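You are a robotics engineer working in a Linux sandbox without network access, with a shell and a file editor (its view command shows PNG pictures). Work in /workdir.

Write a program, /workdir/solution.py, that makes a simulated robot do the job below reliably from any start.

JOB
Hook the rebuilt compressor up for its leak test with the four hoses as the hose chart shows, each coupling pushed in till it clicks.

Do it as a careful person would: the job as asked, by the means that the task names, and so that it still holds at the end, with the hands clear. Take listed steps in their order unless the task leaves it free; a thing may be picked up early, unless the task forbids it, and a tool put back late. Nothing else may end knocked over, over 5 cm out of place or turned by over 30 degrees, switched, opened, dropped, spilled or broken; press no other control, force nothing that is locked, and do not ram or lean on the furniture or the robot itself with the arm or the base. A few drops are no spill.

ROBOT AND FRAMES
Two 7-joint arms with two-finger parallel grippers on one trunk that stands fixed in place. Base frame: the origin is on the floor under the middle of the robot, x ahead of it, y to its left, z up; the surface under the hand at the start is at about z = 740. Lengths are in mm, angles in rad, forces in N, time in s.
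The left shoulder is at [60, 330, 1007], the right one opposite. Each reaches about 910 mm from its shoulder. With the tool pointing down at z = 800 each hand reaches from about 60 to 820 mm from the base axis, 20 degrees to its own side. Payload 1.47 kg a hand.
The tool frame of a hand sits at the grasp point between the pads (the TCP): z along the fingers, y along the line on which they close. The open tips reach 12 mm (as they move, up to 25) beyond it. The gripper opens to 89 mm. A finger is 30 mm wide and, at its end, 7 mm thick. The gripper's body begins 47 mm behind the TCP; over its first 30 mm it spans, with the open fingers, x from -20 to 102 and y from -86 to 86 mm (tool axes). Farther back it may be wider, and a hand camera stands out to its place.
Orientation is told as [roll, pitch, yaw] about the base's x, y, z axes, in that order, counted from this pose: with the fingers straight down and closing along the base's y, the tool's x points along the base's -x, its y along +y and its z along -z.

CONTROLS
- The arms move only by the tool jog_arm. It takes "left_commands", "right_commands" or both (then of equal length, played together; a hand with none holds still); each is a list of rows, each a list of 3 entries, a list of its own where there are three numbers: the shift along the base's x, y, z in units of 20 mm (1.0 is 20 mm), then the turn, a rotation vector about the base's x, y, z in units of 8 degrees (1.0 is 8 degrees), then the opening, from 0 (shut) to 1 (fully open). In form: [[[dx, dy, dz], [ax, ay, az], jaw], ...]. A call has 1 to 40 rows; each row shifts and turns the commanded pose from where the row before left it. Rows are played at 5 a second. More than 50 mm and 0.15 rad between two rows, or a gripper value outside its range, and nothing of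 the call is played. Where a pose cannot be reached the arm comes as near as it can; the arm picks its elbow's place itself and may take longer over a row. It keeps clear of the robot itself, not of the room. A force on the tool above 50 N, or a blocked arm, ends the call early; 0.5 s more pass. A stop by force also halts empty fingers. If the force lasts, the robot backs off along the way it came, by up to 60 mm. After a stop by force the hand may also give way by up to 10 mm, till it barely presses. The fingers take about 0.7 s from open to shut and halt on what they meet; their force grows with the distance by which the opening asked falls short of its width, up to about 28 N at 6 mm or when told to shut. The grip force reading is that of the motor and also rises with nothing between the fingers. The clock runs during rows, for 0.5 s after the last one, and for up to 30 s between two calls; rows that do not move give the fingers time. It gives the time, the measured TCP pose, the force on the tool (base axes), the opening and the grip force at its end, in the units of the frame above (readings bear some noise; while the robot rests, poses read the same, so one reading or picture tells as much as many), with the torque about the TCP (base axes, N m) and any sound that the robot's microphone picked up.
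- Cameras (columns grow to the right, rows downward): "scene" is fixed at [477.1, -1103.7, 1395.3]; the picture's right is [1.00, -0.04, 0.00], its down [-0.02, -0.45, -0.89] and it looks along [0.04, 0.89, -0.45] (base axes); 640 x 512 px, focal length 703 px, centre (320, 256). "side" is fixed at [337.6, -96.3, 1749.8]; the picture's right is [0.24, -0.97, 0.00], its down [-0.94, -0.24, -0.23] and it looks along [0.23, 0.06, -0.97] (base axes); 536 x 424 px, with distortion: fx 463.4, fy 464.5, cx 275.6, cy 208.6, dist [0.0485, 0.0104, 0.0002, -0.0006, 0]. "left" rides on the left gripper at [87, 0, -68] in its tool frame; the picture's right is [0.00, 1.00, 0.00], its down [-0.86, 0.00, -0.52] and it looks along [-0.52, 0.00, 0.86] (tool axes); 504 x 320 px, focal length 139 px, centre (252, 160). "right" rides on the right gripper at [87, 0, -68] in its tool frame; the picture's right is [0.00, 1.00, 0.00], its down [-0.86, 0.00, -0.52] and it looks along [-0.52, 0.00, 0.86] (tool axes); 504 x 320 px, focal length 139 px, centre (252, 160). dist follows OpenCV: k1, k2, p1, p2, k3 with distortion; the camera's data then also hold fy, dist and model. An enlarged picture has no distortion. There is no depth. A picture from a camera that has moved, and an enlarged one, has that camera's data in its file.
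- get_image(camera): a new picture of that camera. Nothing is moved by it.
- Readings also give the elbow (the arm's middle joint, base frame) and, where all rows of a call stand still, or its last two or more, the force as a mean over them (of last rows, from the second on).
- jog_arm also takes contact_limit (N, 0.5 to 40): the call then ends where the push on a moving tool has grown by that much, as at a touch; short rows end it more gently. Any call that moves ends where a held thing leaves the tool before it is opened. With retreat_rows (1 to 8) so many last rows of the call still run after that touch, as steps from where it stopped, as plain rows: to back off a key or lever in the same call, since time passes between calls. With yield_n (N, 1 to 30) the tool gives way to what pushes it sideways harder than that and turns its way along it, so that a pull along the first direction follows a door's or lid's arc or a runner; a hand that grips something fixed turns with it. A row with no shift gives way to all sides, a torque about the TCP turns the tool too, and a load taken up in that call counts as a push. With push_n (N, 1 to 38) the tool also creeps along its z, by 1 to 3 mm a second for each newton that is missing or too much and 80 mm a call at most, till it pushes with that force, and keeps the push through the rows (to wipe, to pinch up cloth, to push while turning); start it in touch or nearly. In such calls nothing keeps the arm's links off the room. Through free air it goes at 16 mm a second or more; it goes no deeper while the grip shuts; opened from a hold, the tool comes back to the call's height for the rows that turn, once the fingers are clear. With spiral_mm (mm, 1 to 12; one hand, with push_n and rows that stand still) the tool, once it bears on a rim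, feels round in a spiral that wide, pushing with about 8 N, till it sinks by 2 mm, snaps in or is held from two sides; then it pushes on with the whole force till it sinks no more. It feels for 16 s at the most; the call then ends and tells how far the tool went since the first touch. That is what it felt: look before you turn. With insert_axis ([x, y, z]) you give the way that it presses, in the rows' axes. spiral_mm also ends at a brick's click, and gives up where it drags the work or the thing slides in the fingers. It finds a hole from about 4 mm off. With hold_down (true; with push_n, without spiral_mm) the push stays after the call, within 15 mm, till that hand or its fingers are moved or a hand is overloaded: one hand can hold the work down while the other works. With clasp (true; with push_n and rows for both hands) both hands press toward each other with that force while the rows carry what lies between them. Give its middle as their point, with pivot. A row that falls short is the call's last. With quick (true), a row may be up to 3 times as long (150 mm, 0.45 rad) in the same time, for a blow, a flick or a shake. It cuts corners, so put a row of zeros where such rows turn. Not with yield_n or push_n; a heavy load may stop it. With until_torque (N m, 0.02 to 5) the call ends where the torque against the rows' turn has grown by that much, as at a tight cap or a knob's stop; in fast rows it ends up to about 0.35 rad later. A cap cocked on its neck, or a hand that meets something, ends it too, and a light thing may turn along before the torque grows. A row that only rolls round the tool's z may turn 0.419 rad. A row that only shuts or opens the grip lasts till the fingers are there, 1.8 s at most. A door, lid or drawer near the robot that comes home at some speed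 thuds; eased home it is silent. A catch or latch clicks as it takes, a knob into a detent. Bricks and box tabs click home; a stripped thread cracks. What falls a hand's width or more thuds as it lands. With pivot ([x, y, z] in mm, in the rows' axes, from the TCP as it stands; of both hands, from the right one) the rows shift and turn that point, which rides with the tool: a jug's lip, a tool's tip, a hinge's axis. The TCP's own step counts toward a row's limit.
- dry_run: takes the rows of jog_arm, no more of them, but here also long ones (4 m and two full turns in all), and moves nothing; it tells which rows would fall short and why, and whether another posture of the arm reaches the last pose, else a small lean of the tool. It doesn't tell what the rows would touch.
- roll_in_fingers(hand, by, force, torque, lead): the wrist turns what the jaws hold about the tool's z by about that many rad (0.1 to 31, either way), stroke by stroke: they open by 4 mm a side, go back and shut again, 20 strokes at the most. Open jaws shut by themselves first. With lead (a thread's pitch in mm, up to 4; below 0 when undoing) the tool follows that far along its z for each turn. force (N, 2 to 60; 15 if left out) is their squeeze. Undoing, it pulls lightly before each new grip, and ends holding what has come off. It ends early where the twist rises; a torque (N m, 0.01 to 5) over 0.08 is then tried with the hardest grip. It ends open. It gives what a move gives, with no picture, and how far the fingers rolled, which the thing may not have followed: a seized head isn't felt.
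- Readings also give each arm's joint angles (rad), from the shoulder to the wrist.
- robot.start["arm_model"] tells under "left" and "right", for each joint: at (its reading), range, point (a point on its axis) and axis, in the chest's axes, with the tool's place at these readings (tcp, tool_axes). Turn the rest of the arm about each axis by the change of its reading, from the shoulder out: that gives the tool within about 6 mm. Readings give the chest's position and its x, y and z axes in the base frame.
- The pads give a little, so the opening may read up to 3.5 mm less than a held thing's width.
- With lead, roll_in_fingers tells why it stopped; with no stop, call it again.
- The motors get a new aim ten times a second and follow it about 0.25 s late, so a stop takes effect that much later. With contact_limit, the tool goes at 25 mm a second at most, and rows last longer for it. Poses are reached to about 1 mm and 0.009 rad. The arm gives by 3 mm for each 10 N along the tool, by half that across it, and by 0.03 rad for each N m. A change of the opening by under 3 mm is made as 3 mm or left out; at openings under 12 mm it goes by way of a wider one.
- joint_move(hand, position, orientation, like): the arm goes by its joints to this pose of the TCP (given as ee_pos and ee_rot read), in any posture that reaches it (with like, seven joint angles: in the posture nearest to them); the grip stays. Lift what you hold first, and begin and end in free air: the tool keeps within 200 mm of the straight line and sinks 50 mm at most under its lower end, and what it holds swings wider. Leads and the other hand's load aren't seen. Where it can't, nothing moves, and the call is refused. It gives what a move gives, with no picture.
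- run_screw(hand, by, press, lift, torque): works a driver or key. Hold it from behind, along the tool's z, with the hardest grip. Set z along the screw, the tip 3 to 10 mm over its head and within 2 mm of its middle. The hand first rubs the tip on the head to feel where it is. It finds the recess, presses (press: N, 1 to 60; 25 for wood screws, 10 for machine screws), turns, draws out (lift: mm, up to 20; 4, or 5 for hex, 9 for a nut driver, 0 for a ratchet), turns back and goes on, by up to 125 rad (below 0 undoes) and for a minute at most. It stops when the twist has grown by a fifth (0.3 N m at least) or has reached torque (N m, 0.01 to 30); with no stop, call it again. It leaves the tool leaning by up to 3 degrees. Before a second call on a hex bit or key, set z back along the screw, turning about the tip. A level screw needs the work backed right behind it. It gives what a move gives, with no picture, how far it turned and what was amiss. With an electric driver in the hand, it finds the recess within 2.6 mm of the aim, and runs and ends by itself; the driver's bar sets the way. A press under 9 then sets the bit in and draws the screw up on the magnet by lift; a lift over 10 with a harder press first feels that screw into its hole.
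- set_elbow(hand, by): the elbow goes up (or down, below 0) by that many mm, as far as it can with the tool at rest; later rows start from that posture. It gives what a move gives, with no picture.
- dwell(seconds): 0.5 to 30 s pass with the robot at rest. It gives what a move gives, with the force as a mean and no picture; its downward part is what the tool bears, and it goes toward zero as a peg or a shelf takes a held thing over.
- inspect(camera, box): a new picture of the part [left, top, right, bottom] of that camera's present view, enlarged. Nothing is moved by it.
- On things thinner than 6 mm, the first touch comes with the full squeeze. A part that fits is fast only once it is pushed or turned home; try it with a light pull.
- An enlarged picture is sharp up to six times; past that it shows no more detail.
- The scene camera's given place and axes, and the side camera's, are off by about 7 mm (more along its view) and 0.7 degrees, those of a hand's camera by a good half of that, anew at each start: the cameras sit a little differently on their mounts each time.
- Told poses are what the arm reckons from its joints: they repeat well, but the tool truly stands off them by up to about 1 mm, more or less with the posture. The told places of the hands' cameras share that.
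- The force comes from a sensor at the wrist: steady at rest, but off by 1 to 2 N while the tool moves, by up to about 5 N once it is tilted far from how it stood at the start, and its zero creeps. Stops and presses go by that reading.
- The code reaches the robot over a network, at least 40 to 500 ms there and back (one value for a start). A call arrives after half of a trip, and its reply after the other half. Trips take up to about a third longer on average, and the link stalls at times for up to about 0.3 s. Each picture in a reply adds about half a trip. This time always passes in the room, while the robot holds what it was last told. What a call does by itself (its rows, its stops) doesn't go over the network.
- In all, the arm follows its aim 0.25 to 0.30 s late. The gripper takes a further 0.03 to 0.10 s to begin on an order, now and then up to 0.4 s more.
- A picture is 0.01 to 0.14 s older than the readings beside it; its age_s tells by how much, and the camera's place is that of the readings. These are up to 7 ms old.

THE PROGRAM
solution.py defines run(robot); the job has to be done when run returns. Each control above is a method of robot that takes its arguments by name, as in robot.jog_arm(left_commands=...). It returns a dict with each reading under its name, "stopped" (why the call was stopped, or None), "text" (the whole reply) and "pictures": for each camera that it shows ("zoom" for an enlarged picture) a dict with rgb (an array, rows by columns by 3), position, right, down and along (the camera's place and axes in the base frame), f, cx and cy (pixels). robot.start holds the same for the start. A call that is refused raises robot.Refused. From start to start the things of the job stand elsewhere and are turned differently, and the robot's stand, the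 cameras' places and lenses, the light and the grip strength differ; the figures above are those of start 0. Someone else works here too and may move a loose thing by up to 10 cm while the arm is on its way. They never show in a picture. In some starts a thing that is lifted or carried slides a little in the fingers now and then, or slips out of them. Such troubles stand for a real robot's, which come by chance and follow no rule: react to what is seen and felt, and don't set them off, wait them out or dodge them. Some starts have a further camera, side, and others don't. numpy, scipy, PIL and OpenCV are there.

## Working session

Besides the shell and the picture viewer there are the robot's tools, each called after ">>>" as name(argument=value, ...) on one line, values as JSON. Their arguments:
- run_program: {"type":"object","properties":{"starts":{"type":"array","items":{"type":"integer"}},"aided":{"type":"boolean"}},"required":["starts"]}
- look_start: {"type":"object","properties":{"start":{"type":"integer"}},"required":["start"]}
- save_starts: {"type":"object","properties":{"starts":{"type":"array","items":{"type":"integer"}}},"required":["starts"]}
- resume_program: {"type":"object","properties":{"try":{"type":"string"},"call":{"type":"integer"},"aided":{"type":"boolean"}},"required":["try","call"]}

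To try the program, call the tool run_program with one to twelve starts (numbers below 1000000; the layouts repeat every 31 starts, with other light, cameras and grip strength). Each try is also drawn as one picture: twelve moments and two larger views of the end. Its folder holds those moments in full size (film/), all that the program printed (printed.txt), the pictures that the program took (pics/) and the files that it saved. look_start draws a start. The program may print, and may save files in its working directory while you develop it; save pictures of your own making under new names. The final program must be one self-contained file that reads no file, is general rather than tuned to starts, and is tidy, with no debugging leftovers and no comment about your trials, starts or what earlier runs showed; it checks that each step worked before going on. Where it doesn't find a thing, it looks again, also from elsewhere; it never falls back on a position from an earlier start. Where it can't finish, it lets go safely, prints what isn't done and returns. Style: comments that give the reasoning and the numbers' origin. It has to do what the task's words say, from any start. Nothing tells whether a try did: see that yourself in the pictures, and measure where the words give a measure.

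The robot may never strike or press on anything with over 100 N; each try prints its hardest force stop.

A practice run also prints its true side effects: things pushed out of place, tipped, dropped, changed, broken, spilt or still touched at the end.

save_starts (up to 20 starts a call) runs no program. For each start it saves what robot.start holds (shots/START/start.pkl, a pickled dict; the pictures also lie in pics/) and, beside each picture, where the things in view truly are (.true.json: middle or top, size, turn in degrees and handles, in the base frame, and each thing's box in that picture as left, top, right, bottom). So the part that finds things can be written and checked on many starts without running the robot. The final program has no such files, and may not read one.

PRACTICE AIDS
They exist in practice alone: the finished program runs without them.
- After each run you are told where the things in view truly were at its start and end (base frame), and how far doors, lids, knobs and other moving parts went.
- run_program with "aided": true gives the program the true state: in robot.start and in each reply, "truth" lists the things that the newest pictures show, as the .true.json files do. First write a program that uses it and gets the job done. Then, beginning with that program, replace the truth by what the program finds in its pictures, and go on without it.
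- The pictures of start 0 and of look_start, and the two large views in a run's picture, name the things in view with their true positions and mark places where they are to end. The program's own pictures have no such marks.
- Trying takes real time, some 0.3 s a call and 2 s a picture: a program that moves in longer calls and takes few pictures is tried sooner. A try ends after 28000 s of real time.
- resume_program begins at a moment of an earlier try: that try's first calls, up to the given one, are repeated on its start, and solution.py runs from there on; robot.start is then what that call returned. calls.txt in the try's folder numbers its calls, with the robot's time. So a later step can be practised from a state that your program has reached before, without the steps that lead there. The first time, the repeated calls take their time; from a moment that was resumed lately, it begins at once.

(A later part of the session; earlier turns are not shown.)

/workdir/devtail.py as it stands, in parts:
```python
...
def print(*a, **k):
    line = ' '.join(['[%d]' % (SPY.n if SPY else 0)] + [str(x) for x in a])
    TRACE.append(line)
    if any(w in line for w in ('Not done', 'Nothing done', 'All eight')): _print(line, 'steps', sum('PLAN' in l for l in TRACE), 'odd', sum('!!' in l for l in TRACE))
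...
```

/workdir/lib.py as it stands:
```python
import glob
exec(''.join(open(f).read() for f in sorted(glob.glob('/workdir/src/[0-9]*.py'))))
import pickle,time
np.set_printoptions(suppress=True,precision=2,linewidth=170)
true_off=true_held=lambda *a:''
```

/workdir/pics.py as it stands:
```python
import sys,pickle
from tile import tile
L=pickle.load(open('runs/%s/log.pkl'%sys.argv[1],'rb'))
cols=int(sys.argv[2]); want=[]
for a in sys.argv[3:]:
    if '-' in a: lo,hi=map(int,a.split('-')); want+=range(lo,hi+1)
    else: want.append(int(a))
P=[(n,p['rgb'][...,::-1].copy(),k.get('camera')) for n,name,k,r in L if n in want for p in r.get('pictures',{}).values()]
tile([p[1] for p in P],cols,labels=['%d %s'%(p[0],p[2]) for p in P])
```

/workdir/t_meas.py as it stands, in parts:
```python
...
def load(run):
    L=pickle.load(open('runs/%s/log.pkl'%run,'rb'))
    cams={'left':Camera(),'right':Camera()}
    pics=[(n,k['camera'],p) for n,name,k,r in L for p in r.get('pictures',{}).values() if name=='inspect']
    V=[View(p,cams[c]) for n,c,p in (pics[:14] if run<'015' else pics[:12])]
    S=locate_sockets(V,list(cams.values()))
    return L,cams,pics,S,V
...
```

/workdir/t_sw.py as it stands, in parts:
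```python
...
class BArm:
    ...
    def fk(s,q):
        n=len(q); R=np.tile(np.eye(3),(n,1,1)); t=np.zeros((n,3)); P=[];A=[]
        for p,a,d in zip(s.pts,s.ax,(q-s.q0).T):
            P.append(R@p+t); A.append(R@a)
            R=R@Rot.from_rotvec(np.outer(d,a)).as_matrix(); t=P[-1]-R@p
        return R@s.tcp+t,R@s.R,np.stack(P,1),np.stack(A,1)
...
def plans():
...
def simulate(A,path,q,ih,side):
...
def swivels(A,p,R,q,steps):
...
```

```bash
cd /workdir && ls runs/017_start20 runs/017_start20/film | head -30; grep -n "PLAN\|!!\|loose\|out of reach\|Not done" runs/017_start20/trace.txt | cut -c1-260 | tail -42
```

```text
runs/017_start20:
calls.txt
film
film.png
log.pkl
pics
printed.txt
solution.py
trace.txt

runs/017_start20/film:
00_0s.png
01_37s.png
02_63s.png
03_112s.png
04_151s.png
05_223s.png
06_301s.png
07_440s.png
08_556s.png
09_777s.png
10_928s.png
11_1050s.png
9:[66] loose [('yellow', [434.0, 318.0, 749.0], [0.0, 1.0, 0.1]), ('yellow', [431.0, -217.0, 749.0], [-0.0, -1.0, 0.1]), ('green', [650.0, -130.0, 748.0], [0.1, -1.0, 0.0]), ('green', [567.0, 284.0, 747.0], [-0.4, 0.9, -0.0]), ('blue', [579.0, -238.0, 749.0], 
26:[67] PLAN left green N2 Grip 73
35:[113] loose [('yellow', [434.0, 318.0, 748.0], [0.0, 1.0, 0.0]), ('yellow', [431.0, -217.0, 748.0], [-0.0, -1.0, 0.0]), ('green', [624.0, -69.0, 760.0], [-0.1, -0.6, -0.8]), ('blue', [579.0, -239.0, 748.0], [-0.1, -1.0, 0.0]), ('blue', [452.0, 227.0, 748.0]
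50:[114] PLAN left green GAS Grip 10
58:[158] loose [('yellow', [431.0, -217.0, 749.0], [-0.0, -1.0, 0.1]), ('yellow', [434.0, 317.0, 748.0], [0.0, 1.0, -0.0]), ('blue', [579.0, -239.0, 748.0], [-0.1, -1.0, 0.0]), ('blue', [452.0, 227.0, 748.0], [-0.5, 0.9, -0.1]), ('red', [524.0, -174.0, 748.0],
71:[159] PLAN right yellow VAC Grip 96
80:[204] loose [('yellow', [405.0, 378.0, 753.0], [-0.6, 0.7, -0.4]), ('blue', [579.0, -239.0, 749.0], [-0.1, -1.0, 0.0]), ('blue', [452.0, 227.0, 747.0], [-0.5, 0.9, -0.1]), ('red', [524.0, -174.0, 748.0], [-0.4, -0.9, -0.0]), ('red', [627.0, 323.0, 748.0], [
91:[205] PLAN left yellow INLET Grip 4
99:[247] loose [('blue', [580.0, -239.0, 748.0], [-0.1, -1.0, 0.0]), ('blue', [452.0, 226.0, 748.0], [-0.5, 0.9, -0.1]), ('red', [524.0, -174.0, 747.0], [-0.4, -0.9, -0.0]), ('red', [627.0, 323.0, 748.0], [-0.0, 1.0, 0.0])]
108:[248] PLAN left blue LOW Grip 102
117:[291] loose [('blue', [579.0, -334.0, 754.0], [-0.5, -0.8, -0.5]), ('red', [610.0, -220.0, 748.0], [-0.1, -1.0, 0.0]), ('red', [631.0, 294.0, 748.0], [-0.1, 1.0, 0.0])]
124:[292] PLAN right blue S Grip 4
132:[335] loose [('red', [610.0, -220.0, 749.0], [-0.1, -1.0, 0.0]), ('red', [631.0, 294.0, 748.0], [-0.1, 1.0, 0.0])]
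137:[336] PLAN left red HIGH Grip 105
141:[346]    !! jog_arm ['stopped in row 3 (left hand): the held thing left the tool; the commanded pose is now the measured one']
143:[363] loose [('red', [610.0, -218.0, 748.0], [-0.1, -1.0, 0.0]), ('red', [631.0, 296.0, 749.0], [-0.0, 1.0, 0.1])]
148:[364] PLAN left red HIGH Rake 116
149:[367]    !! jog_arm ['stopped in row 8 (left hand): the force on the tool changed by as much as was asked; the commanded pose now li']
154:[385] loose [('red', [617.0, -209.0, 748.0], [0.1, -1.0, 0.0]), ('red', [517.0, 294.0, 748.0], [-0.2, 1.0, -0.0])]
159:[386] PLAN left red HIGH Grip 72
168:[430] loose [('red', [629.0, -323.0, 749.0], [-0.3, -1.0, 0.0])]
171:[444] loose [('red', [629.0, -323.0, 749.0], [-0.3, -1.0, 0.0])]
174:[470] loose [('red', [629.0, -323.0, 749.0], [-0.3, -1.0, 0.0])]
177:[470] Not done: red hose at D
```

```bash
cd /workdir && tail -12 runs/017_start20/trace.txt | cut -c1-250; cat t_plan.py; cat tile.py base.py
```

```text
[412] eased [-0.37  0.03 11.74] [ 1.6 -1.1  3.6] [-0.07  0.29 -0.04]
[416] =====
[430] loose [('red', [629.0, -323.0, 749.0], [-0.3, -1.0, 0.0])]
[430]    red D 0 []
[430]    red D 0 []
[444] loose [('red', [629.0, -323.0, 749.0], [-0.3, -1.0, 0.0])]
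[444]    red D 0 []
[444]    red D 0 []
[470] loose [('red', [629.0, -323.0, 749.0], [-0.3, -1.0, 0.0])]
[470]    red D 0 []
[470]    red D 0 []
[470] Not done: red hose at D
# offline planning on logged survey: t_plan.py RUN lo hi PLUGGED,...
from lib import *
import sys
run,lo,hi=sys.argv[1],int(sys.argv[2]),int(sys.argv[3])
L=pickle.load(open('runs/%s/log.pkl'%run,'rb'))
class R: start=L[0][3]; Refused=Exception
job=Job(R); cams={h.name:h.camera for h in job.hands}
pics=[(n,k['camera'],p) for n,name,k,r in L for p in r.get('pictures',{}).values() if name=='inspect']
V=[View(p,cams[c]) for n,c,p in (pics[:14] if run<'015' else pics[:12])]
job.sockets=locate_sockets(V,list(cams.values())); job.middle=(job.sockets['VAC']+job.sockets['LOW'])/2; job.middle[2]=740.4
job.chart={'yellow': ['INLET', 'VAC'], 'green': ['N2', 'GAS'], 'blue': ['LOW', 'S'], 'red': ['HIGH', 'D']}
job.plugged=set(sys.argv[4].split(','))-{''}
views=[View(p,cams[c]) for n,c,p in pics if lo<=n<=hi]
t=time.time(); P=job.plans(views); print(len(views),'views',time.time()-t)
for p in P[:8]: print(round(p.cost),p.coupling.colour,p.socket,type(p.means).__name__,p.means.pose.position,p.means.pose.axes[:,2],p.means.pose.axes[:,0],p.means[1:])
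import sys,cv2,numpy as np
def tile(ims,cols=2,out='view/t.png',labels=None):
    H=max(i.shape[0] for i in ims); W=max(i.shape[1] for i in ims)
    rows=(len(ims)+cols-1)//cols
    M=np.zeros((H*rows,W*cols,3),np.uint8)
    for k,i in enumerate(ims):
        i=i.copy()
        if labels: cv2.putText(i,str(labels[k]),(4,16),0,0.5,(255,0,255),1,cv2.LINE_AA)
        M[(k//cols)*H:(k//cols)*H+i.shape[0],(k%cols)*W:(k%cols)*W+i.shape[1]]=i
    cv2.imwrite(out,M)
if __name__=='__main__':
    cols=int(sys.argv[1]); fs=sys.argv[2:]
    tile([cv2.imread(f) for f in fs],cols,labels=[f.split('/')[-1] for f in fs])
import numpy as np, pickle, time
from scipy.spatial.transform import Rotation as Rot
R0=np.diag([-1.,1,-1])
def rv(v): return Rot.from_rotvec(v).as_matrix()
def logm(R): return Rot.from_matrix(R).as_rotvec()
def unit(v): v=np.asarray(v,float); return v/np.linalg.norm(v)
def frame(z,x):
    z=unit(z); x=unit(np.asarray(x,float)-z*np.dot(x,z)); return np.column_stack([x,np.cross(z,x),z])
class Bot:
    def __init__(s,robot):
        s.r=robot; s.last=robot.start; s.jaw={'left':1.,'right':1.}; s.log=[]
    def pose(s,h):
        return np.array(s.last[h+'_ee_pos'],float), Rot.from_euler('xyz',s.last[h+'_ee_rot']).as_matrix()@R0
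    def call(s,name,**k):
        t=time.time()
        r=getattr(s.r,name)(**k)
        if 'left_ee_pos' in r: s.last=r
        s.log.append((name,k,r))
        return r
    def rows(s,h,p,R,jaw=None,step=30,ang=0.12,n=None):
        p0,Rc=s.pose(h)
        if jaw is not None: s.jaw[h]=jaw
        d=np.asarray(p)-p0; w=logm(R@Rc.T)
        n=n or int(max(1,np.ceil(np.linalg.norm(d)/step),np.ceil(np.linalg.norm(w)/ang)))
        return [[list(d/n/20),list(w/n/np.radians(8)),s.jaw[h]] for _ in range(n)]
    def move(s,h,p,R,jaw=None,step=30,ang=0.12,**k):
        rows=s.rows(h,p,R,jaw,step,ang)
        for i in range(0,len(rows),40):
            r=s.call('jog_arm',**{h+'_commands':rows[i:i+40]},**k)
        q,Rq=s.pose(h)
        print('move',h,np.round(p,1),'err',np.round(q-p,1),np.round(logm(Rq@R.T),3),'stopped',(r['stopped'] or '')[:60],'F',r[h+'_ft_force'],'t',r['clock'],list(r.get('pictures',{})))
        return r
    def save(s,name='log.pkl'):
        pickle.dump([('start',{},s.r.start)]+s.log,open(name,'wb'))
def project(pic,P):
    d=np.asarray(P,float)-pic['position']
    z=d@pic['along']
    return np.stack([pic['cx']+pic['f']*(d@pic['right'])/z, pic['cy']+pic['f']*(d@pic['down'])/z],-1)
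def ray(pic,uv):
    uv=np.asarray(uv,float)
    d=pic['along']+((uv[...,0:1]-pic['cx'])/pic['f'])*pic['right']+((uv[...,1:2]-pic['cy'])/pic['f'])*pic['down']
    return d/np.linalg.norm(d,axis=-1,keepdims=True)
def onz(pic,uv,z):
    d=ray(pic,uv); return pic['position']+d*((z-pic['position'][2])/d[...,2:3])
CAMP=np.array([87.,0,-68]); CAMR=np.array([[0,1,0],[-0.8564,0,-0.5163],[-0.5163,0,0.8564]])
def handcam(p,R):
    A=CAMR@R.T
    return dict(position=p+R@CAMP,right=A[0],down=A[1],along=A[2],f=138.8,cx=252.,cy=160.)
def zoom_at(b,cam,P,k):
    if cam in('left','right'): pic=handcam(*b.pose(cam)); W,H=504,320
    else:
        if not hasattr(b,'fixed'): b.fixed={}
        if cam not in b.fixed: b.fixed[cam]=b.call('get_image',camera=cam)['pictures'][cam]
        pic=b.fixed[cam]; H,W=pic['rgb'].shape[:2]
    u,v=project(pic,P); w,h=W/k,H/k
    l=int(round(np.clip(u-w/2,0,W-w))); t=int(round(np.clip(v-h/2,0,H-h)))
    return b.call('inspect',camera=cam,box=[l,t,int(round(l+w)),int(round(t+h))])['pictures']['zoom']
UP=np.array([0,0,1.])
def couplings(truth,col):
    out=[]
    hose=[t for t in truth if t['name']==col+' hose']
    for t in truth:
        if t['name']==col+' coupling':
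            c=np.array(t['centre']); E=np.array(hose[0]['corners']); e=E[np.linalg.norm(E-c,axis=1).argmin()]
            out.append((c,unit(c-e)))
    return sorted(out,key=lambda q:-q[0][1])
def show(r,h,tag=''):
    print(tag,r['clock'],r[h+'_ee_pos'],r[h+'_ee_rot'],'F',r[h+'_ft_force'],'M',r[h+'_moment'],'w',r[h+'_grip_width'],'g',r[h+'_grasp_force'])
    ex=[l for l in r['text'].split('\n') if not l.startswith(('left_','right_','chest','clock')) and 'joints allow' not in l]
    if ex: print('    ',ex)
def tr(b,col):
    r=b.call('get_image',camera='side' if 'side' in b.r.start['pictures'] else 'scene')
    r=b.call('get_image',camera='scene')
    print('   truth',[(t['centre'],t['tilt'],t['yaw']) for t in r['truth'] if t['name']==col+' coupling'])
```

```bash
cd /workdir && python3 pics.py 017_start20 3 417-444 && cat runs/017_start20/printed.txt | tail -30 | cut -c1-200; sed -n 2,4p runs/017_start20/trace.txt | cut -c1-400
```

```text
[470] Not done: red hose at D steps 9 odd 2
 [-29.56   2.51]]
[9] tips [[-3.42 19.31]
 [ 1.04 21.09]]
```

View /workdir/view/t.png

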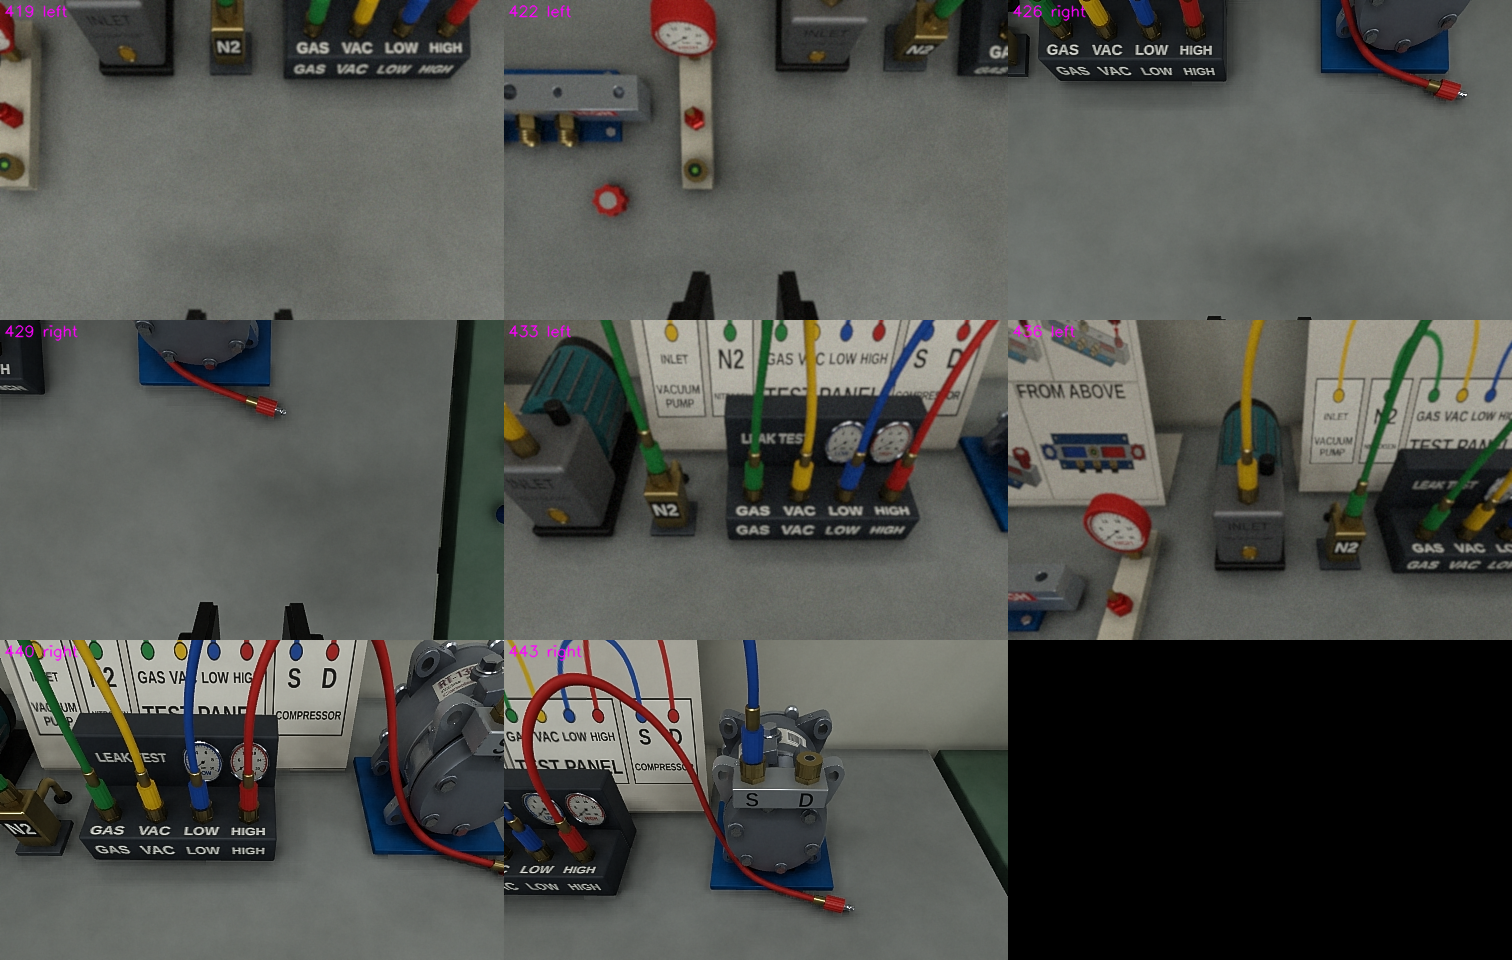

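```bash
cd /workdir && python3 - <<'E'
import pickle,numpy as np
np.set_printoptions(suppress=True,precision=2,linewidth=200)
L=pickle.load(open('runs/017_start0/log.pkl','rb'))
for n,name,k,r in L[66:101]:
    if name in('dwell','inspect','dry_run'): continue
    if 'left_ee_pos' not in r: continue
    c=k.get('left_commands')
    if c and len(c)==3 and abs(c[0][0][2]+.05)<1e-6: continue
    ex=[l[:150] for l in r['text'].split('\n') if not l.startswith(('left_','right_','chest','clock')) and 'joints allow' not in l]
    print(n,name,len(c) if c else k.get('by'),np.round(r['left_ee_pos']),np.array(r['left_joint angles']),np.round(r['left_elbow']),ex)
E
sed -n 92,100p runs/017_start0/calls.txt | cut -c1-160
```

```text
68 jog_arm 13 [ 444.  257. 1050.] [ 1.39 -0.43 -0.87  2.04 -0.52  1.53 -0.91] [  83.  427. 1288.] []
69 jog_arm 5 [443. 258. 874.] [ 1.5  -0.2  -1.19  2.4  -0.5   0.96 -0.91] [ 106.  373. 1298.] []
72 jog_arm 3 [533. 275. 811.] [ 1.11  0.48 -0.94  2.16  0.23  0.75 -1.51] [ 171.  204. 1253.] []
75 jog_arm 9 [533. 285. 768.] [ 1.05  0.6  -0.87  2.16  0.31  0.67 -1.53] [ 191.  183. 1230.] []
76 jog_arm 2 [533. 285. 768.] [ 1.05  0.6  -0.87  2.16  0.31  0.67 -1.53] [ 191.  183. 1230.] []
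77 jog_arm 26 [663. 170. 872.] [ 1.69  1.66 -1.38  2.07  2.96  0.42 -1.29] [ 78.  35. 971.] []
80 jog_arm 1 [660. 170. 872.] [ 1.72  1.78 -1.39  2.07  3.06  0.4  -1.26] [ 69.  41. 935.] []
83 jog_arm 3 [654. 170. 848.] [ 1.76  1.91 -1.36  2.07  3.06  0.39 -1.14] [ 60.  52. 900.] []
94 jog_arm 5 [654. 170. 833.] [ 1.77  1.98 -1.34  2.04  3.08  0.37 -1.07] [ 58.  61. 880.] []
95 jog_arm 5 [654. 170. 833.] [ 1.77  1.98 -1.34  2.04  3.08  0.37 -1.07] [ 58.  61. 880.] []
96 jog_arm 2 [654. 170. 832.] [ 1.77  1.97 -1.34  2.05  3.06  0.38 -1.07] [ 58.  59. 883.] []
97 jog_arm 17 [548. 170. 856.] [ 2.15  1.85 -1.22  2.39  3.04  0.34 -1.06] [-49.  71. 909.] ["left hand out of reach, approached as far as the arm can: row 7 (row 7: the arm would meet the robot's body; short by 16.0 mm and 0.0 rad)"]
98 jog_arm 9 [548. 170. 856.] [ 2.15  1.85 -1.22  2.39  3.04  0.34 -1.06] [-49.  71. 909.] ["left hand out of reach, approached as far as the arm can: row 1 (row 1: the arm would meet the robot's body; short by 40.0 mm and 0.105 rad)"]
99 jog_arm 9 [548. 170. 856.] [ 2.15  1.85 -1.22  2.39  3.04  0.34 -1.06] [-49.  71. 909.] ["left hand out of reach, approached as far as the arm can: row 1 (row 1: the arm would meet the robot's body; short by 40.0 mm and 0.105 rad)"]
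100 jog_arm 7 [548. 170. 856.] [ 2.15  1.85 -1.22  2.39  3.04  0.34 -1.06] [-49.  71. 909.] ["left hand out of reach, approached as far as the arm can: row 1 (row 1: the arm would meet the robot's body; short by 33.0 mm and 0.122 rad)"]
92 157.2 s jog_arm
93 158.5 s jog_arm
94 160.3 s jog_arm
95 162.0 s jog_arm
96 163.3 s jog_arm
97 168.5 s jog_arm
98 169.9 s jog_arm
99 171.1 s jog_arm
100 172.0 s jog_arm
```

```bash
cd /workdir && cat > t_sw5.py <<'E'
from t_sw import *
from multiprocessing import Pool
st=pickle.load(open('shots/0/start.pkl','rb')); A={h:BArm(st,h) for h in('left','right')}
PL=pickle.load(open('plans.pkl','rb'))
def one(pl):
    a=A[pl['h']]; side=1 if pl['h']=='left' else -1
    M=simulate(a,pl['path'][:2],pl['q0'][None],1,side); q=M['q'][0]
    Q=swivels(a,*pl['path'][1],q,4)
    M=simulate(a,pl['path'][1:-1],Q,pl['ih']-1,side)
    M['Q']=Q; M['E0']=a.fk(Q)[2][:,3]; M['nat']=np.abs(Q-q).sum(1).argmin()
    return M
if __name__=='__main__':
    R=Pool(4).map(one,PL); pickle.dump(R,open('sw5.pkl','wb'))
E
nproc; time python3 t_sw5.py; python3 - <<'E'
import pickle,numpy as np
R=pickle.load(open('/workdir/sw5.pkl','rb')); PL=pickle.load(open('/workdir/plans.pkl','rb'))
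for pl,M in list(zip(PL,R))[:60]:
    s=''
    for i in range(len(M['Q'])):
        c='L' if M['lim'][i]<0.1 else 'i' if M['inw'][i]<130 else 'v' if M['low'][i]<900 else 'w' if M['W'][i]<835 else '#'
        s+=('['+c+']') if i==M['nat'] else c
    print('%-6s %-5s %-5s'%(pl['run'],pl['h'],pl['sock']),s)
E
```

```text
2
6_10   left  GAS   LLLLLLLLLLLLLL#############LLL[L]iiiiiiiiiiLLLLLLLLLLLLLLLLL
6_10   left  N2    LLLLLLLLLLLLLLLLLLLLLLLLLLLLLLL[L]LLLLLLLLLLLL
6_10   left  HIGH  LLLLLLLLLLLiiiiiiLLLLL#iiiiiiiiiw[L]LLLLLLLLLLLLLLLLLLLL
6_10   right D     LLLLLLLLLLLLLLLLLLLL[L]LLLLLLLLLLLLLLLLL
6_10   right VAC   LLLLLLLLLLLLLL##############ii[i]iiiiiiiiiiiiiiiiLLLLLLLLLLL
6_10   left  INLET LLLLLLLLLLLLLLLLwLLLLLLLLLLL[#]LwwwLLLLLLLLLLLLLLLLL
6_10   left  LOW   LLLLLLLLLLLLLLL##############iii[i]iiiiiiiiLLiiiiiiLLLLLLLLLL
6_10   right S     LiwwwwwwLLLLLL[#]###wwwwwwwwwwwL
6_11   left  GAS   LLLLLLLLL###################LLL[L]iiiiiiiiiiiLLLLLLLLLLLLLLLLL
6_11   left  N2    LLLLLLLLLLLLLLLLLLLLLLLLLLLLLLLLL[L]LLLLLLLLLLLLL
6_11   right VAC   LLLLLiiiiiLLLiiwiiiiiiiiii[i]L##LLLLLLLLLLLLL
6_11   left  INLET LLLLLLLLLLLLLLLLLwLLLwwwww[w]wwwLwLLLLLLLLLLLLLLLL
6_11   right D     LLLLLLLLLLiiiiiLLLLLLLLLLL##[w]wwwwwwww###LLLLLLLLLL
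6_11   right HIGH  LLLLLLL#########[#]######LLLLLLiiiiiiiiiLLLLLLLLLLL
6_11   right S     LLLLLiiLLLLLLLwww#LLLLLw[w]wwwww##LLLLLLLLLLLLLLL
6_11   left  LOW   LLLLLiiiii#LLL[L]LL
6_12   left  HIGH  LLLLLLLLLLLLiiiiiiLLL#######iiiiiii[i]iiLLLLL##LLLLLLLL
6_12   left  LOW   LLLLLLLLLLLLiiiiLLLL######iiiii[i]iiwwwL####LLLLLLLLLLL
6_12   right S     LLLLLLLLiiiLLLLLLLLLwLLLLLw[w]i##LLLLLLLLLLLL
6_12   right GAS   LLLLLLLLLLLLLLL###########iiiiii[i]iiiLiiiiiiiiiLLLLLLLLLLLLL
6_12   left  N2    LLLLLLLLLLLLLLLLLLLLLLLLLLLL[L]LLLLLLLLLLLLL
6_12   left  VAC   LLLLLLLLLLLLLLLLLLiiiii#####[#]##LLLLLLiiiiiiLLLLLL
6_12   left  INLET LLLLLLLLLLLLLLLwLLLLLLLLLLL#[#]wwwLLLLLLLLLLLLLLLL
6_12   right D     [L]LLwwwwiiiL
6_13   left  HIGH  LLLLLLLLLLLLiiiiiLLL########iiiiii[i]LLL##LLLLLLLLLL
6_13   right D     LLLLLLLLLLiiiLLLLLLLLLLL#wLLwww[#]#LLLLLLLLLLLL
6_13   left  GAS   LLLLLLLLLLLLL###########[L]LLLLLiiiiiiiiiiLLLLLLLLLLLLLLLLL
6_13   left  N2    LLLLLLLLLLLLLLLLLLLLLLLLLLLLLLL[L]LLLLLLLLLLLL
6_13   left  LOW   LLLLLLLLLLLLLLLiiiiiLLLLLLL######iiiiii[i]iwwwwwwLLLL###LLLLLLLLLLL
6_13   right S     LLLLLLLiiiiLLLLLLLLLLLLw[w]wwwww###LLLLLLLLLL
6_13   right VAC   LLLLLLLLLLLLLiiiiiii#######i[i]iiiiiiiiLLLLLLLLLLLL
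6_13   left  INLET LLLLLLLLLLLLLLLLLLLLLLLLLL#[L]wwwLLLLLLLLLLLLLLLLL
6_14   left  HIGH  LLLLLLLLLLLLLLLLiiiiLi#####iiiiiiiiii[i]iLLLLLLLLLLLLLLLL
6_14   right VAC   LLLLLLLLLLLLiiiiLLLi########iiii[i]LL###LLLLLLLLL
6_14   left  INLET LLLLLLLLLLiLLLLLLLLLLLLLLL[w]wLwwwLLLLLLLLLLLLLLLL
6_14   left  N2    LLLLLLLLLLLLiiLLLLLL#####iiiiw[w]wwwLL####LLLLLLLLLLL
6_14   right GAS   LLLLiiiiiiLLLiiiiiiiw[w]wLiiLLLLL###LLLLLLLL
6_14   right S     LLLLLLLLLLiiiiLLLLLLLLLLLLLLLL#[#]wwwwLww###LLLLLLLLLLL
6_14   right D     LLLL[L]LLLww
6_2    left  HIGH  LLLLLLLLLLLLLiiiiLLLL########iiiii[i]iL###LLLLLLLLLLL
6_2    right D     LLLLLLLLLiiiLLLLLLLLLwwwwwwL[L]i##LLLLLLLLLLLLLL
6_2    left  N2    LLLLLLLLLLLLLLLLLLLLLLLLLLLLL[L]LLLLLLLLLLLLLLLLLL
6_2    left  GAS   LLLLLLLLLLL####LL[#]######LLLLLLLLLLLLLiiiiiiiiiLLLLLLLLL
6_2    left  VAC   LLLLLLLLLLLL################L[L]LLLLiiiiiiiiiiiiiLLLLLLLLLLLLLLLLLL
6_2    left  INLET LLLLLLLLLLLLLL##LLLLLLLLLL####[w]wLLLLLLLLLLL
6_2    right S     LLLLLLLLLLLLLLL#####L#######[i]iiiwwwwiiLLLLiiiiiLLLLLLLLL
6_2    left  LOW   Liiiiiiiiiiiiiiii[i]iiLLLwwwwwwwwiiiiiiiiLLLLLLL
6_3    left  GAS   LLLLLLLLLLLLLLLLiiiL####LL[L]LLLLLL###LLLLLLLLLL
6_3    left  N2    LLLLLLLLLLLLLLLLLLLLLLLLLLLLLLLL[L]LLLLLLLLLLLLLLL
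6_3    left  HIGH  LLLLLLLLLLwwLLLLLLLLLL[L]LL##LLLLLLLLLLLLLLL
6_3    right D     LLLLLLLiiiLLLLLLLLLL[L]LLL####LLLLLLLLLLLL
6_3    left  LOW   LLLLLLLLLLLLLLiiLLLLLLLLL####iiiiiww[w]wwLLLL#####LLLLLLLLLLLLL
6_3    right S     LLLLiiiiLLLLLwwwwwwwwwww[w]i##LL#####LLLLLLL
6_3    left  VAC   LLLLLLLLLLL##############LLLL[L]LLLiiiiiiiiiiiiLLLLLLLLLLLLLLLL
6_3    left  INLET LLLLLLLLLLLLLL#LLLLLLLLL###[#]wwLLLLLLLLLLLLLLLLLL
6_4    left  HIGH  LLLLLLLLLLLLiiiiiiLLLL########iiiiii[i]iiiiLLLLL##LLLLLL
6_4    right VAC   LLLLLLLLLLLLLLiiiiiLi######iiiiii[i]iiLLLLLLLLLLLLL
6_4    left  INLET LLLLLLLLLLLLLLLLLLLLLLLLLL#[#]wwwLLLLLLLLLLLLLLLLL
6_4    left  N2    LLLLLLLLLLLLLLLLLLLLLLLLwwwww[w]wwwwLLLLLLLLLLLLLLLLL
6_4    left  GAS   LLLLLiiii[i]iiiiiiiiiiiiLLLLLLL
real	0m28.681s
user	0m54.280s
sys	0m0.148s
```

```bash
cd /workdir && cat > t_sw6.py <<'E'
from t_sw import *
st=pickle.load(open('shots/0/start.pkl','rb')); A={h:BArm(st,h) for h in('left','right')}
PL=pickle.load(open('plans.pkl','rb'))
seen=set()
for pl in PL:
    key=(pl['h'],pl['sock'])
    if key in seen: continue
    seen.add(key)
    a=A[pl['h']]; p,R=pl['path'][pl['ih']]
    Q=swivels(a,p,R,[0,1.1,0.9,1.9,0.2,-1.3,-0.9],8); P=a.fk(Q)[2]
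    if len(seen)==1: print(len(pl['path']),pl['ih'],np.array([x[0] for x in pl['path']]).round())
    if pl['sock'] in('INLET','GAS','HIGH','D'):
        print(key,p.round(),R[:,2]); print(np.c_[Q,P[:,3].round(),P[:,5].round()])
E
python3 t_sw6.py; python3 - <<'E'
import pickle,numpy as np
L=pickle.load(open('/workdir/runs/017_start20/log.pkl','rb'))
for a,b in zip(L,L[1:]):
    if b[1]=='joint_move':
        h=b[2]['hand']; print(round(b[3]['clock']-a[3]['clock'],1), np.abs(np.array(b[3][h+'_joint angles'])-a[3][h+'_joint angles']).max().round(2),end='; ')
E
```

```text
14 10 [[ 429.  420. 1079.]
 [ 483.  -45. 1050.]
 [ 483.  -47.  875.]
 [ 574.  -61.  812.]
 [ 575.  -63.  793.]
 [ 575.  -70.  769.]
 [ 575.  -70.  769.]
 [ 575.  -70.  829.]
 [ 565.   75.  883.]
 [ 664.   75.  855.]
 [ 659.   75.  813.]
 [ 553.   75.  842.]
 [ 495.   75. 1050.]
 [ 429.  420. 1079.]]
('left', 'GAS') [659.  75. 813.] [ 0.96 -0.   -0.26]
[[  -0.22    1.87    1.46    1.76   -0.05   -1.54   -1.53  342.    340.    914.    420.     -0.    875.  ]
 [  -0.18    1.67    1.27    1.76    0.11   -1.54   -1.29  354.    332.    962.    415.      3.    858.  ]
 [  -0.1     1.48    1.07    1.77    0.26   -1.51   -1.06  357.    314.   1008.    411.      9.    842.  ]
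 [   0.01    1.31    0.86    1.79    0.4    -1.45   -0.84  351.    287.   1049.    408.     19.    829.  ]
 [   0.16    1.17    0.63    1.82    0.52   -1.37   -0.63  337.    253.   1082.    405.     31.    819.  ]
 [   0.35    1.07    0.39    1.84    0.62   -1.27   -0.44  317.    216.   1105.    403.     43.    811.  ]
 [   0.55    1.02    0.13    1.87    0.69   -1.17   -0.25  292.    179.   1117.    402.     56.    807.  ]
 [   0.77    1.01   -0.12    1.91    0.74   -1.06   -0.07  263.    144.   1119.    401.     70.    805.  ]
 [   0.98    1.05   -0.37    1.94    0.76   -0.95    0.12  231.    110.   1111.    401.     84.    805.  ]
 [   1.17    1.13   -0.6     1.98    0.74   -0.84    0.34  198.     81.   1093.    402.    100.    808.  ]
 [   1.33    1.24   -0.8     2.03    0.68   -0.73    0.59  166.     59.   1067.    405.    118.    816.  ]
 [   1.45    1.36   -0.97    2.07    0.55   -0.64    0.87  139.     45.   1038.    408.    133.    830.  ]
 [   1.53    1.48   -1.1     2.1     0.37   -0.59    1.16  120.     39.   1009.    413.    145.    848.  ]
 [   1.58    1.59   -1.22    2.12    0.17   -0.56    1.46  107.     37.    982.    419.    151.    869.  ]
 [   1.62    1.71   -1.33    2.13   -0.05   -0.56    1.76   98.     40.    955.    425.    150.    891.  ]
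 [   1.64    1.82   -1.44    2.12   -0.26   -0.57    2.05   94.     45.    927.    431.    143.    911.  ]
 [   1.64    1.96   -1.55    2.09   -0.45   -0.61    2.35   94.     56.    896.    435.    130.    929.  ]]
('left', 'HIGH') [661. -74. 813.] [ 0.96  0.   -0.26]
[[   0.42    1.99    1.92    1.05   -0.25   -1.4    -1.69  291.    174.    904.    426.   -150.    887.  ]
 [   0.39    1.87    1.65    1.04   -0.04   -1.41   -1.53  300.    175.    926.    422.   -151.    875.  ]
 [   0.4     1.74    1.39    1.04    0.18   -1.4    -1.37  305.    172.    949.    419.   -149.    863.  ]
 [   0.43    1.61    1.13    1.06    0.4    -1.37   -1.21  305.    165.    973.    416.   -146.    852.  ]
 [   0.5     1.49    0.87    1.09    0.61   -1.31   -1.05  299.    154.    996.    413.   -141.    842.  ]
 [   0.6     1.39    0.6     1.12    0.81   -1.22   -0.91  287.    138.   1016.    411.   -134.    833.  ]
 [   0.73    1.32    0.33    1.15    0.99   -1.12   -0.78  269.    120.   1032.    409.   -128.    826.  ]
 [   0.88    1.28    0.05    1.19    1.17   -0.99   -0.66  245.    100.   1040.    407.   -121.    820.  ]
 [   1.04    1.29   -0.22    1.21    1.34   -0.85   -0.58  218.     80.   1039.    406.   -116.    817.  ]
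 [   1.2     1.34   -0.48    1.23    1.54   -0.7    -0.53  190.     63.   1028.    406.   -113.    815.  ]
 [   1.33    1.43   -0.71    1.22    1.78   -0.55   -0.57  165.     52.   1009.    406.   -116.    816.  ]
 [   1.39    1.51   -0.88    1.17    2.07   -0.46   -0.72  152.     48.    991.    408.   -125.    823.  ]
 [   1.42    1.57   -1.01    1.11    2.37   -0.41   -0.93  149.     47.    979.    411.   -135.    834.  ]
 [   1.43    1.62   -1.13    1.07    2.67   -0.39   -1.15  148.     48.    971.    415.   -144.    848.  ]
 [   1.44    1.66   -1.25    1.04    2.97   -0.39   -1.38  148.     49.    965.    419.   -149.    864.  ]]
('right', 'D') [ 661. -322.  910.] [ 0.97  0.   -0.26]
[[  -1.01    1.98    1.72    2.3     0.16   -1.35   -2.03  248.   -533.    897.    431.   -255.   1007.  ]
 [  -1.04    1.74    1.57    2.32    0.18   -1.31   -1.76  252.   -552.    958.    426.   -248.    988.  ]
 [  -1.02    1.49    1.43    2.33    0.19   -1.27   -1.48  257.   -553.   1023.    421.   -247.    968.  ]
 [  -0.97    1.25    1.29    2.34    0.19   -1.23   -1.2   261.   -536.   1085.    416.   -252.    948.  ]
 [  -0.89    1.03    1.12    2.35    0.17   -1.2    -0.93  263.   -504.   1138.    411.   -261.    931.  ]
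 [  -0.75    0.85    0.92    2.36    0.14   -1.17   -0.68  265.   -463.   1177.    407.   -275.    917.  ]
 [  -0.57    0.71    0.69    2.37    0.11   -1.15   -0.45  265.   -421.   1202.    405.   -289.    908.  ]
 [  -0.35    0.63    0.43    2.38    0.07   -1.13   -0.26  265.   -381.   1216.    404.   -303.    903.  ]
 [  -0.12    0.58    0.16    2.38    0.04   -1.13   -0.09  265.   -345.   1223.    403.   -315.    901.  ]
 [   0.12    0.58   -0.12    2.38    0.01   -1.12    0.07  264.   -310.   1223.    403.   -328.    901.  ]
 [   0.36    0.62   -0.39    2.38   -0.02   -1.13    0.24  263.   -275.   1218.    404.   -340.    903.  ]
 [   0.58    0.69   -0.65    2.38   -0.06   -1.13    0.43  261.   -236.   1205.    405.   -354.    907.  ]
 [   0.77    0.82   -0.89    2.37   -0.1    -1.14    0.65  259.   -194.   1182.    407.   -368.    916.  ]
 [   0.91    1.     -1.09    2.36   -0.14   -1.17    0.9   256.   -153.   1145.    410.   -382.    928.  ]
 [   1.01    1.21   -1.26    2.35   -0.17   -1.2     1.17  252.   -120.   1095.    415.   -392.    945.  ]
 [   1.06    1.45   -1.41    2.34   -0.19   -1.24    1.45  247.   -100.   1035.    420.   -398.    965.  ]
 [   1.08    1.69   -1.55    2.33   -0.19   -1.28    1.73  243.    -98.    970.    426.   -398.    986.  ]
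 [   1.06    1.94   -1.69    2.31   -0.18   -1.32    2.01  239.   -114.    908.    431.   -392.   1005.  ]]
('left', 'INLET') [661. 286. 864.] [ 0.97 -0.01 -0.26]
[[  -0.94    1.87    1.5     2.26    0.03   -1.36   -1.77  267.    525.    917.    426.    213.    944.  ]
 [  -0.91    1.63    1.36    2.26    0.06   -1.34   -1.5   280.    528.    980.    421.    212.    923.  ]
 [  -0.84    1.39    1.21    2.27    0.09   -1.33   -1.22  291.    514.   1041.    416.    216.    904.  ]
 [  -0.73    1.18    1.04    2.28    0.12   -1.31   -0.95  299.    484.   1095.    411.    225.    886.  ]
 [  -0.59    1.      0.84    2.29    0.13   -1.28   -0.7   302.    444.   1137.    407.    238.    873.  ]
 [  -0.4     0.86    0.61    2.29    0.14   -1.26   -0.47  302.    400.   1165.    405.    253.    863.  ]
 [  -0.18    0.78    0.35    2.3     0.13   -1.24   -0.26  300.    356.   1181.    403.    267.    858.  ]
 [   0.05    0.74    0.09    2.31    0.13   -1.22   -0.07  295.    315.   1188.    403.    282.    855.  ]
 [   0.28    0.74   -0.17    2.31    0.12   -1.2     0.11  290.    274.   1187.    403.    296.    856.  ]
 [   0.51    0.79   -0.43    2.32    0.1    -1.19    0.31  282.    232.   1178.    404.    310.    859.  ]
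 [   0.71    0.89   -0.68    2.32    0.08   -1.17    0.52  273.    189.   1160.    406.    325.    865.  ]
 [   0.89    1.03   -0.9     2.33    0.05   -1.16    0.77  261.    148.   1129.    409.    340.    876.  ]
 [   1.02    1.22   -1.08    2.33    0.02   -1.15    1.03  247.    112.   1086.    413.    353.    891.  ]
 [   1.12    1.43   -1.24    2.33   -0.02   -1.15    1.32  232.     89.   1032.    418.    361.    910.  ]
 [   1.18    1.66   -1.38    2.33   -0.06   -1.16    1.6   219.     81.    972.    424.    363.    931.  ]
 [   1.21    1.9    -1.52    2.32   -0.09   -1.18    1.89  207.     90.    911.    429.    359.    951.  ]]
('right', 'HIGH') [662. -73. 812.] [ 0.97  0.   -0.26]
[[  -0.21    1.88    1.46    1.74   -0.06   -1.54   -1.53  342.   -337.    913.    422.      3.    872.  ]
 [  -0.17    1.68    1.27    1.74    0.1    -1.54   -1.29  354.   -329.    960.    418.     -0.    855.  ]
 [  -0.09    1.49    1.07    1.75    0.25   -1.5    -1.06  357.   -311.   1006.    414.     -7.    839.  ]
 [   0.02    1.32    0.86    1.77    0.4    -1.45   -0.84  351.   -283.   1047.    410.    -17.    826.  ]
 [   0.17    1.18    0.63    1.8     0.52   -1.37   -0.63  337.   -250.   1079.    407.    -28.    816.  ]
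 [   0.36    1.08    0.38    1.82    0.62   -1.27   -0.44  317.   -213.   1101.    406.    -41.    808.  ]
 [   0.56    1.03    0.13    1.86    0.69   -1.17   -0.26  292.   -177.   1113.    404.    -54.    804.  ]
 [   0.77    1.02   -0.13    1.89    0.75   -1.06   -0.08  263.   -141.   1115.    404.    -67.    802.  ]
 [   0.98    1.06   -0.38    1.92    0.77   -0.95    0.11  231.   -108.   1107.    404.    -82.    802.  ]
 [   1.17    1.15   -0.61    1.96    0.76   -0.83    0.33  198.    -79.   1088.    405.    -98.    805.  ]
 [   1.33    1.26   -0.81    2.01    0.69   -0.72    0.58  166.    -57.   1062.    407.   -115.    814.  ]
 [   1.45    1.38   -0.97    2.05    0.56   -0.63    0.86  139.    -44.   1033.    411.   -131.    827.  ]
 [   1.53    1.5    -1.1     2.09    0.39   -0.58    1.16  120.    -38.   1004.    415.   -143.    845.  ]
 [   1.58    1.61   -1.22    2.11    0.18   -0.55    1.45  107.    -37.    978.    421.   -149.    866.  ]
 [   1.61    1.72   -1.33    2.12   -0.03   -0.54    1.75   99.    -40.    952.    427.   -148.    888.  ]
 [   1.63    1.83   -1.43    2.11   -0.25   -0.56    2.05   94.    -46.    925.    432.   -141.    909.  ]
 [   1.64    1.96   -1.55    2.08   -0.45   -0.59    2.35   94.    -56.    896.    437.   -127.    926.  ]]
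('right', 'GAS') [658. 124. 811.] [ 0.97 -0.   -0.26]
[[  0.98   1.61   0.01 ... 410.   191.   843.  ]
 [  0.98   1.61   0.01 ... 410.   191.   843.  ]
 [  0.98   1.61   0.01 ... 410.   191.   843.  ]
 ...
 [  0.98   1.6    0.01 ... 410.   191.   843.  ]
 [  0.98   1.6    0.01 ... 410.   191.   843.  ]
 [  0.98   1.6    0.01 ... 410.   191.   843.  ]]
3.6 2.4; 4.2 2.66; 1.0 0.07; 4.2 2.39; 4.3 2.69; 1.6 0.64; 5.5 2.68; 1.0 0.1; 4.4 2.74; 4.3 2.53; 
```

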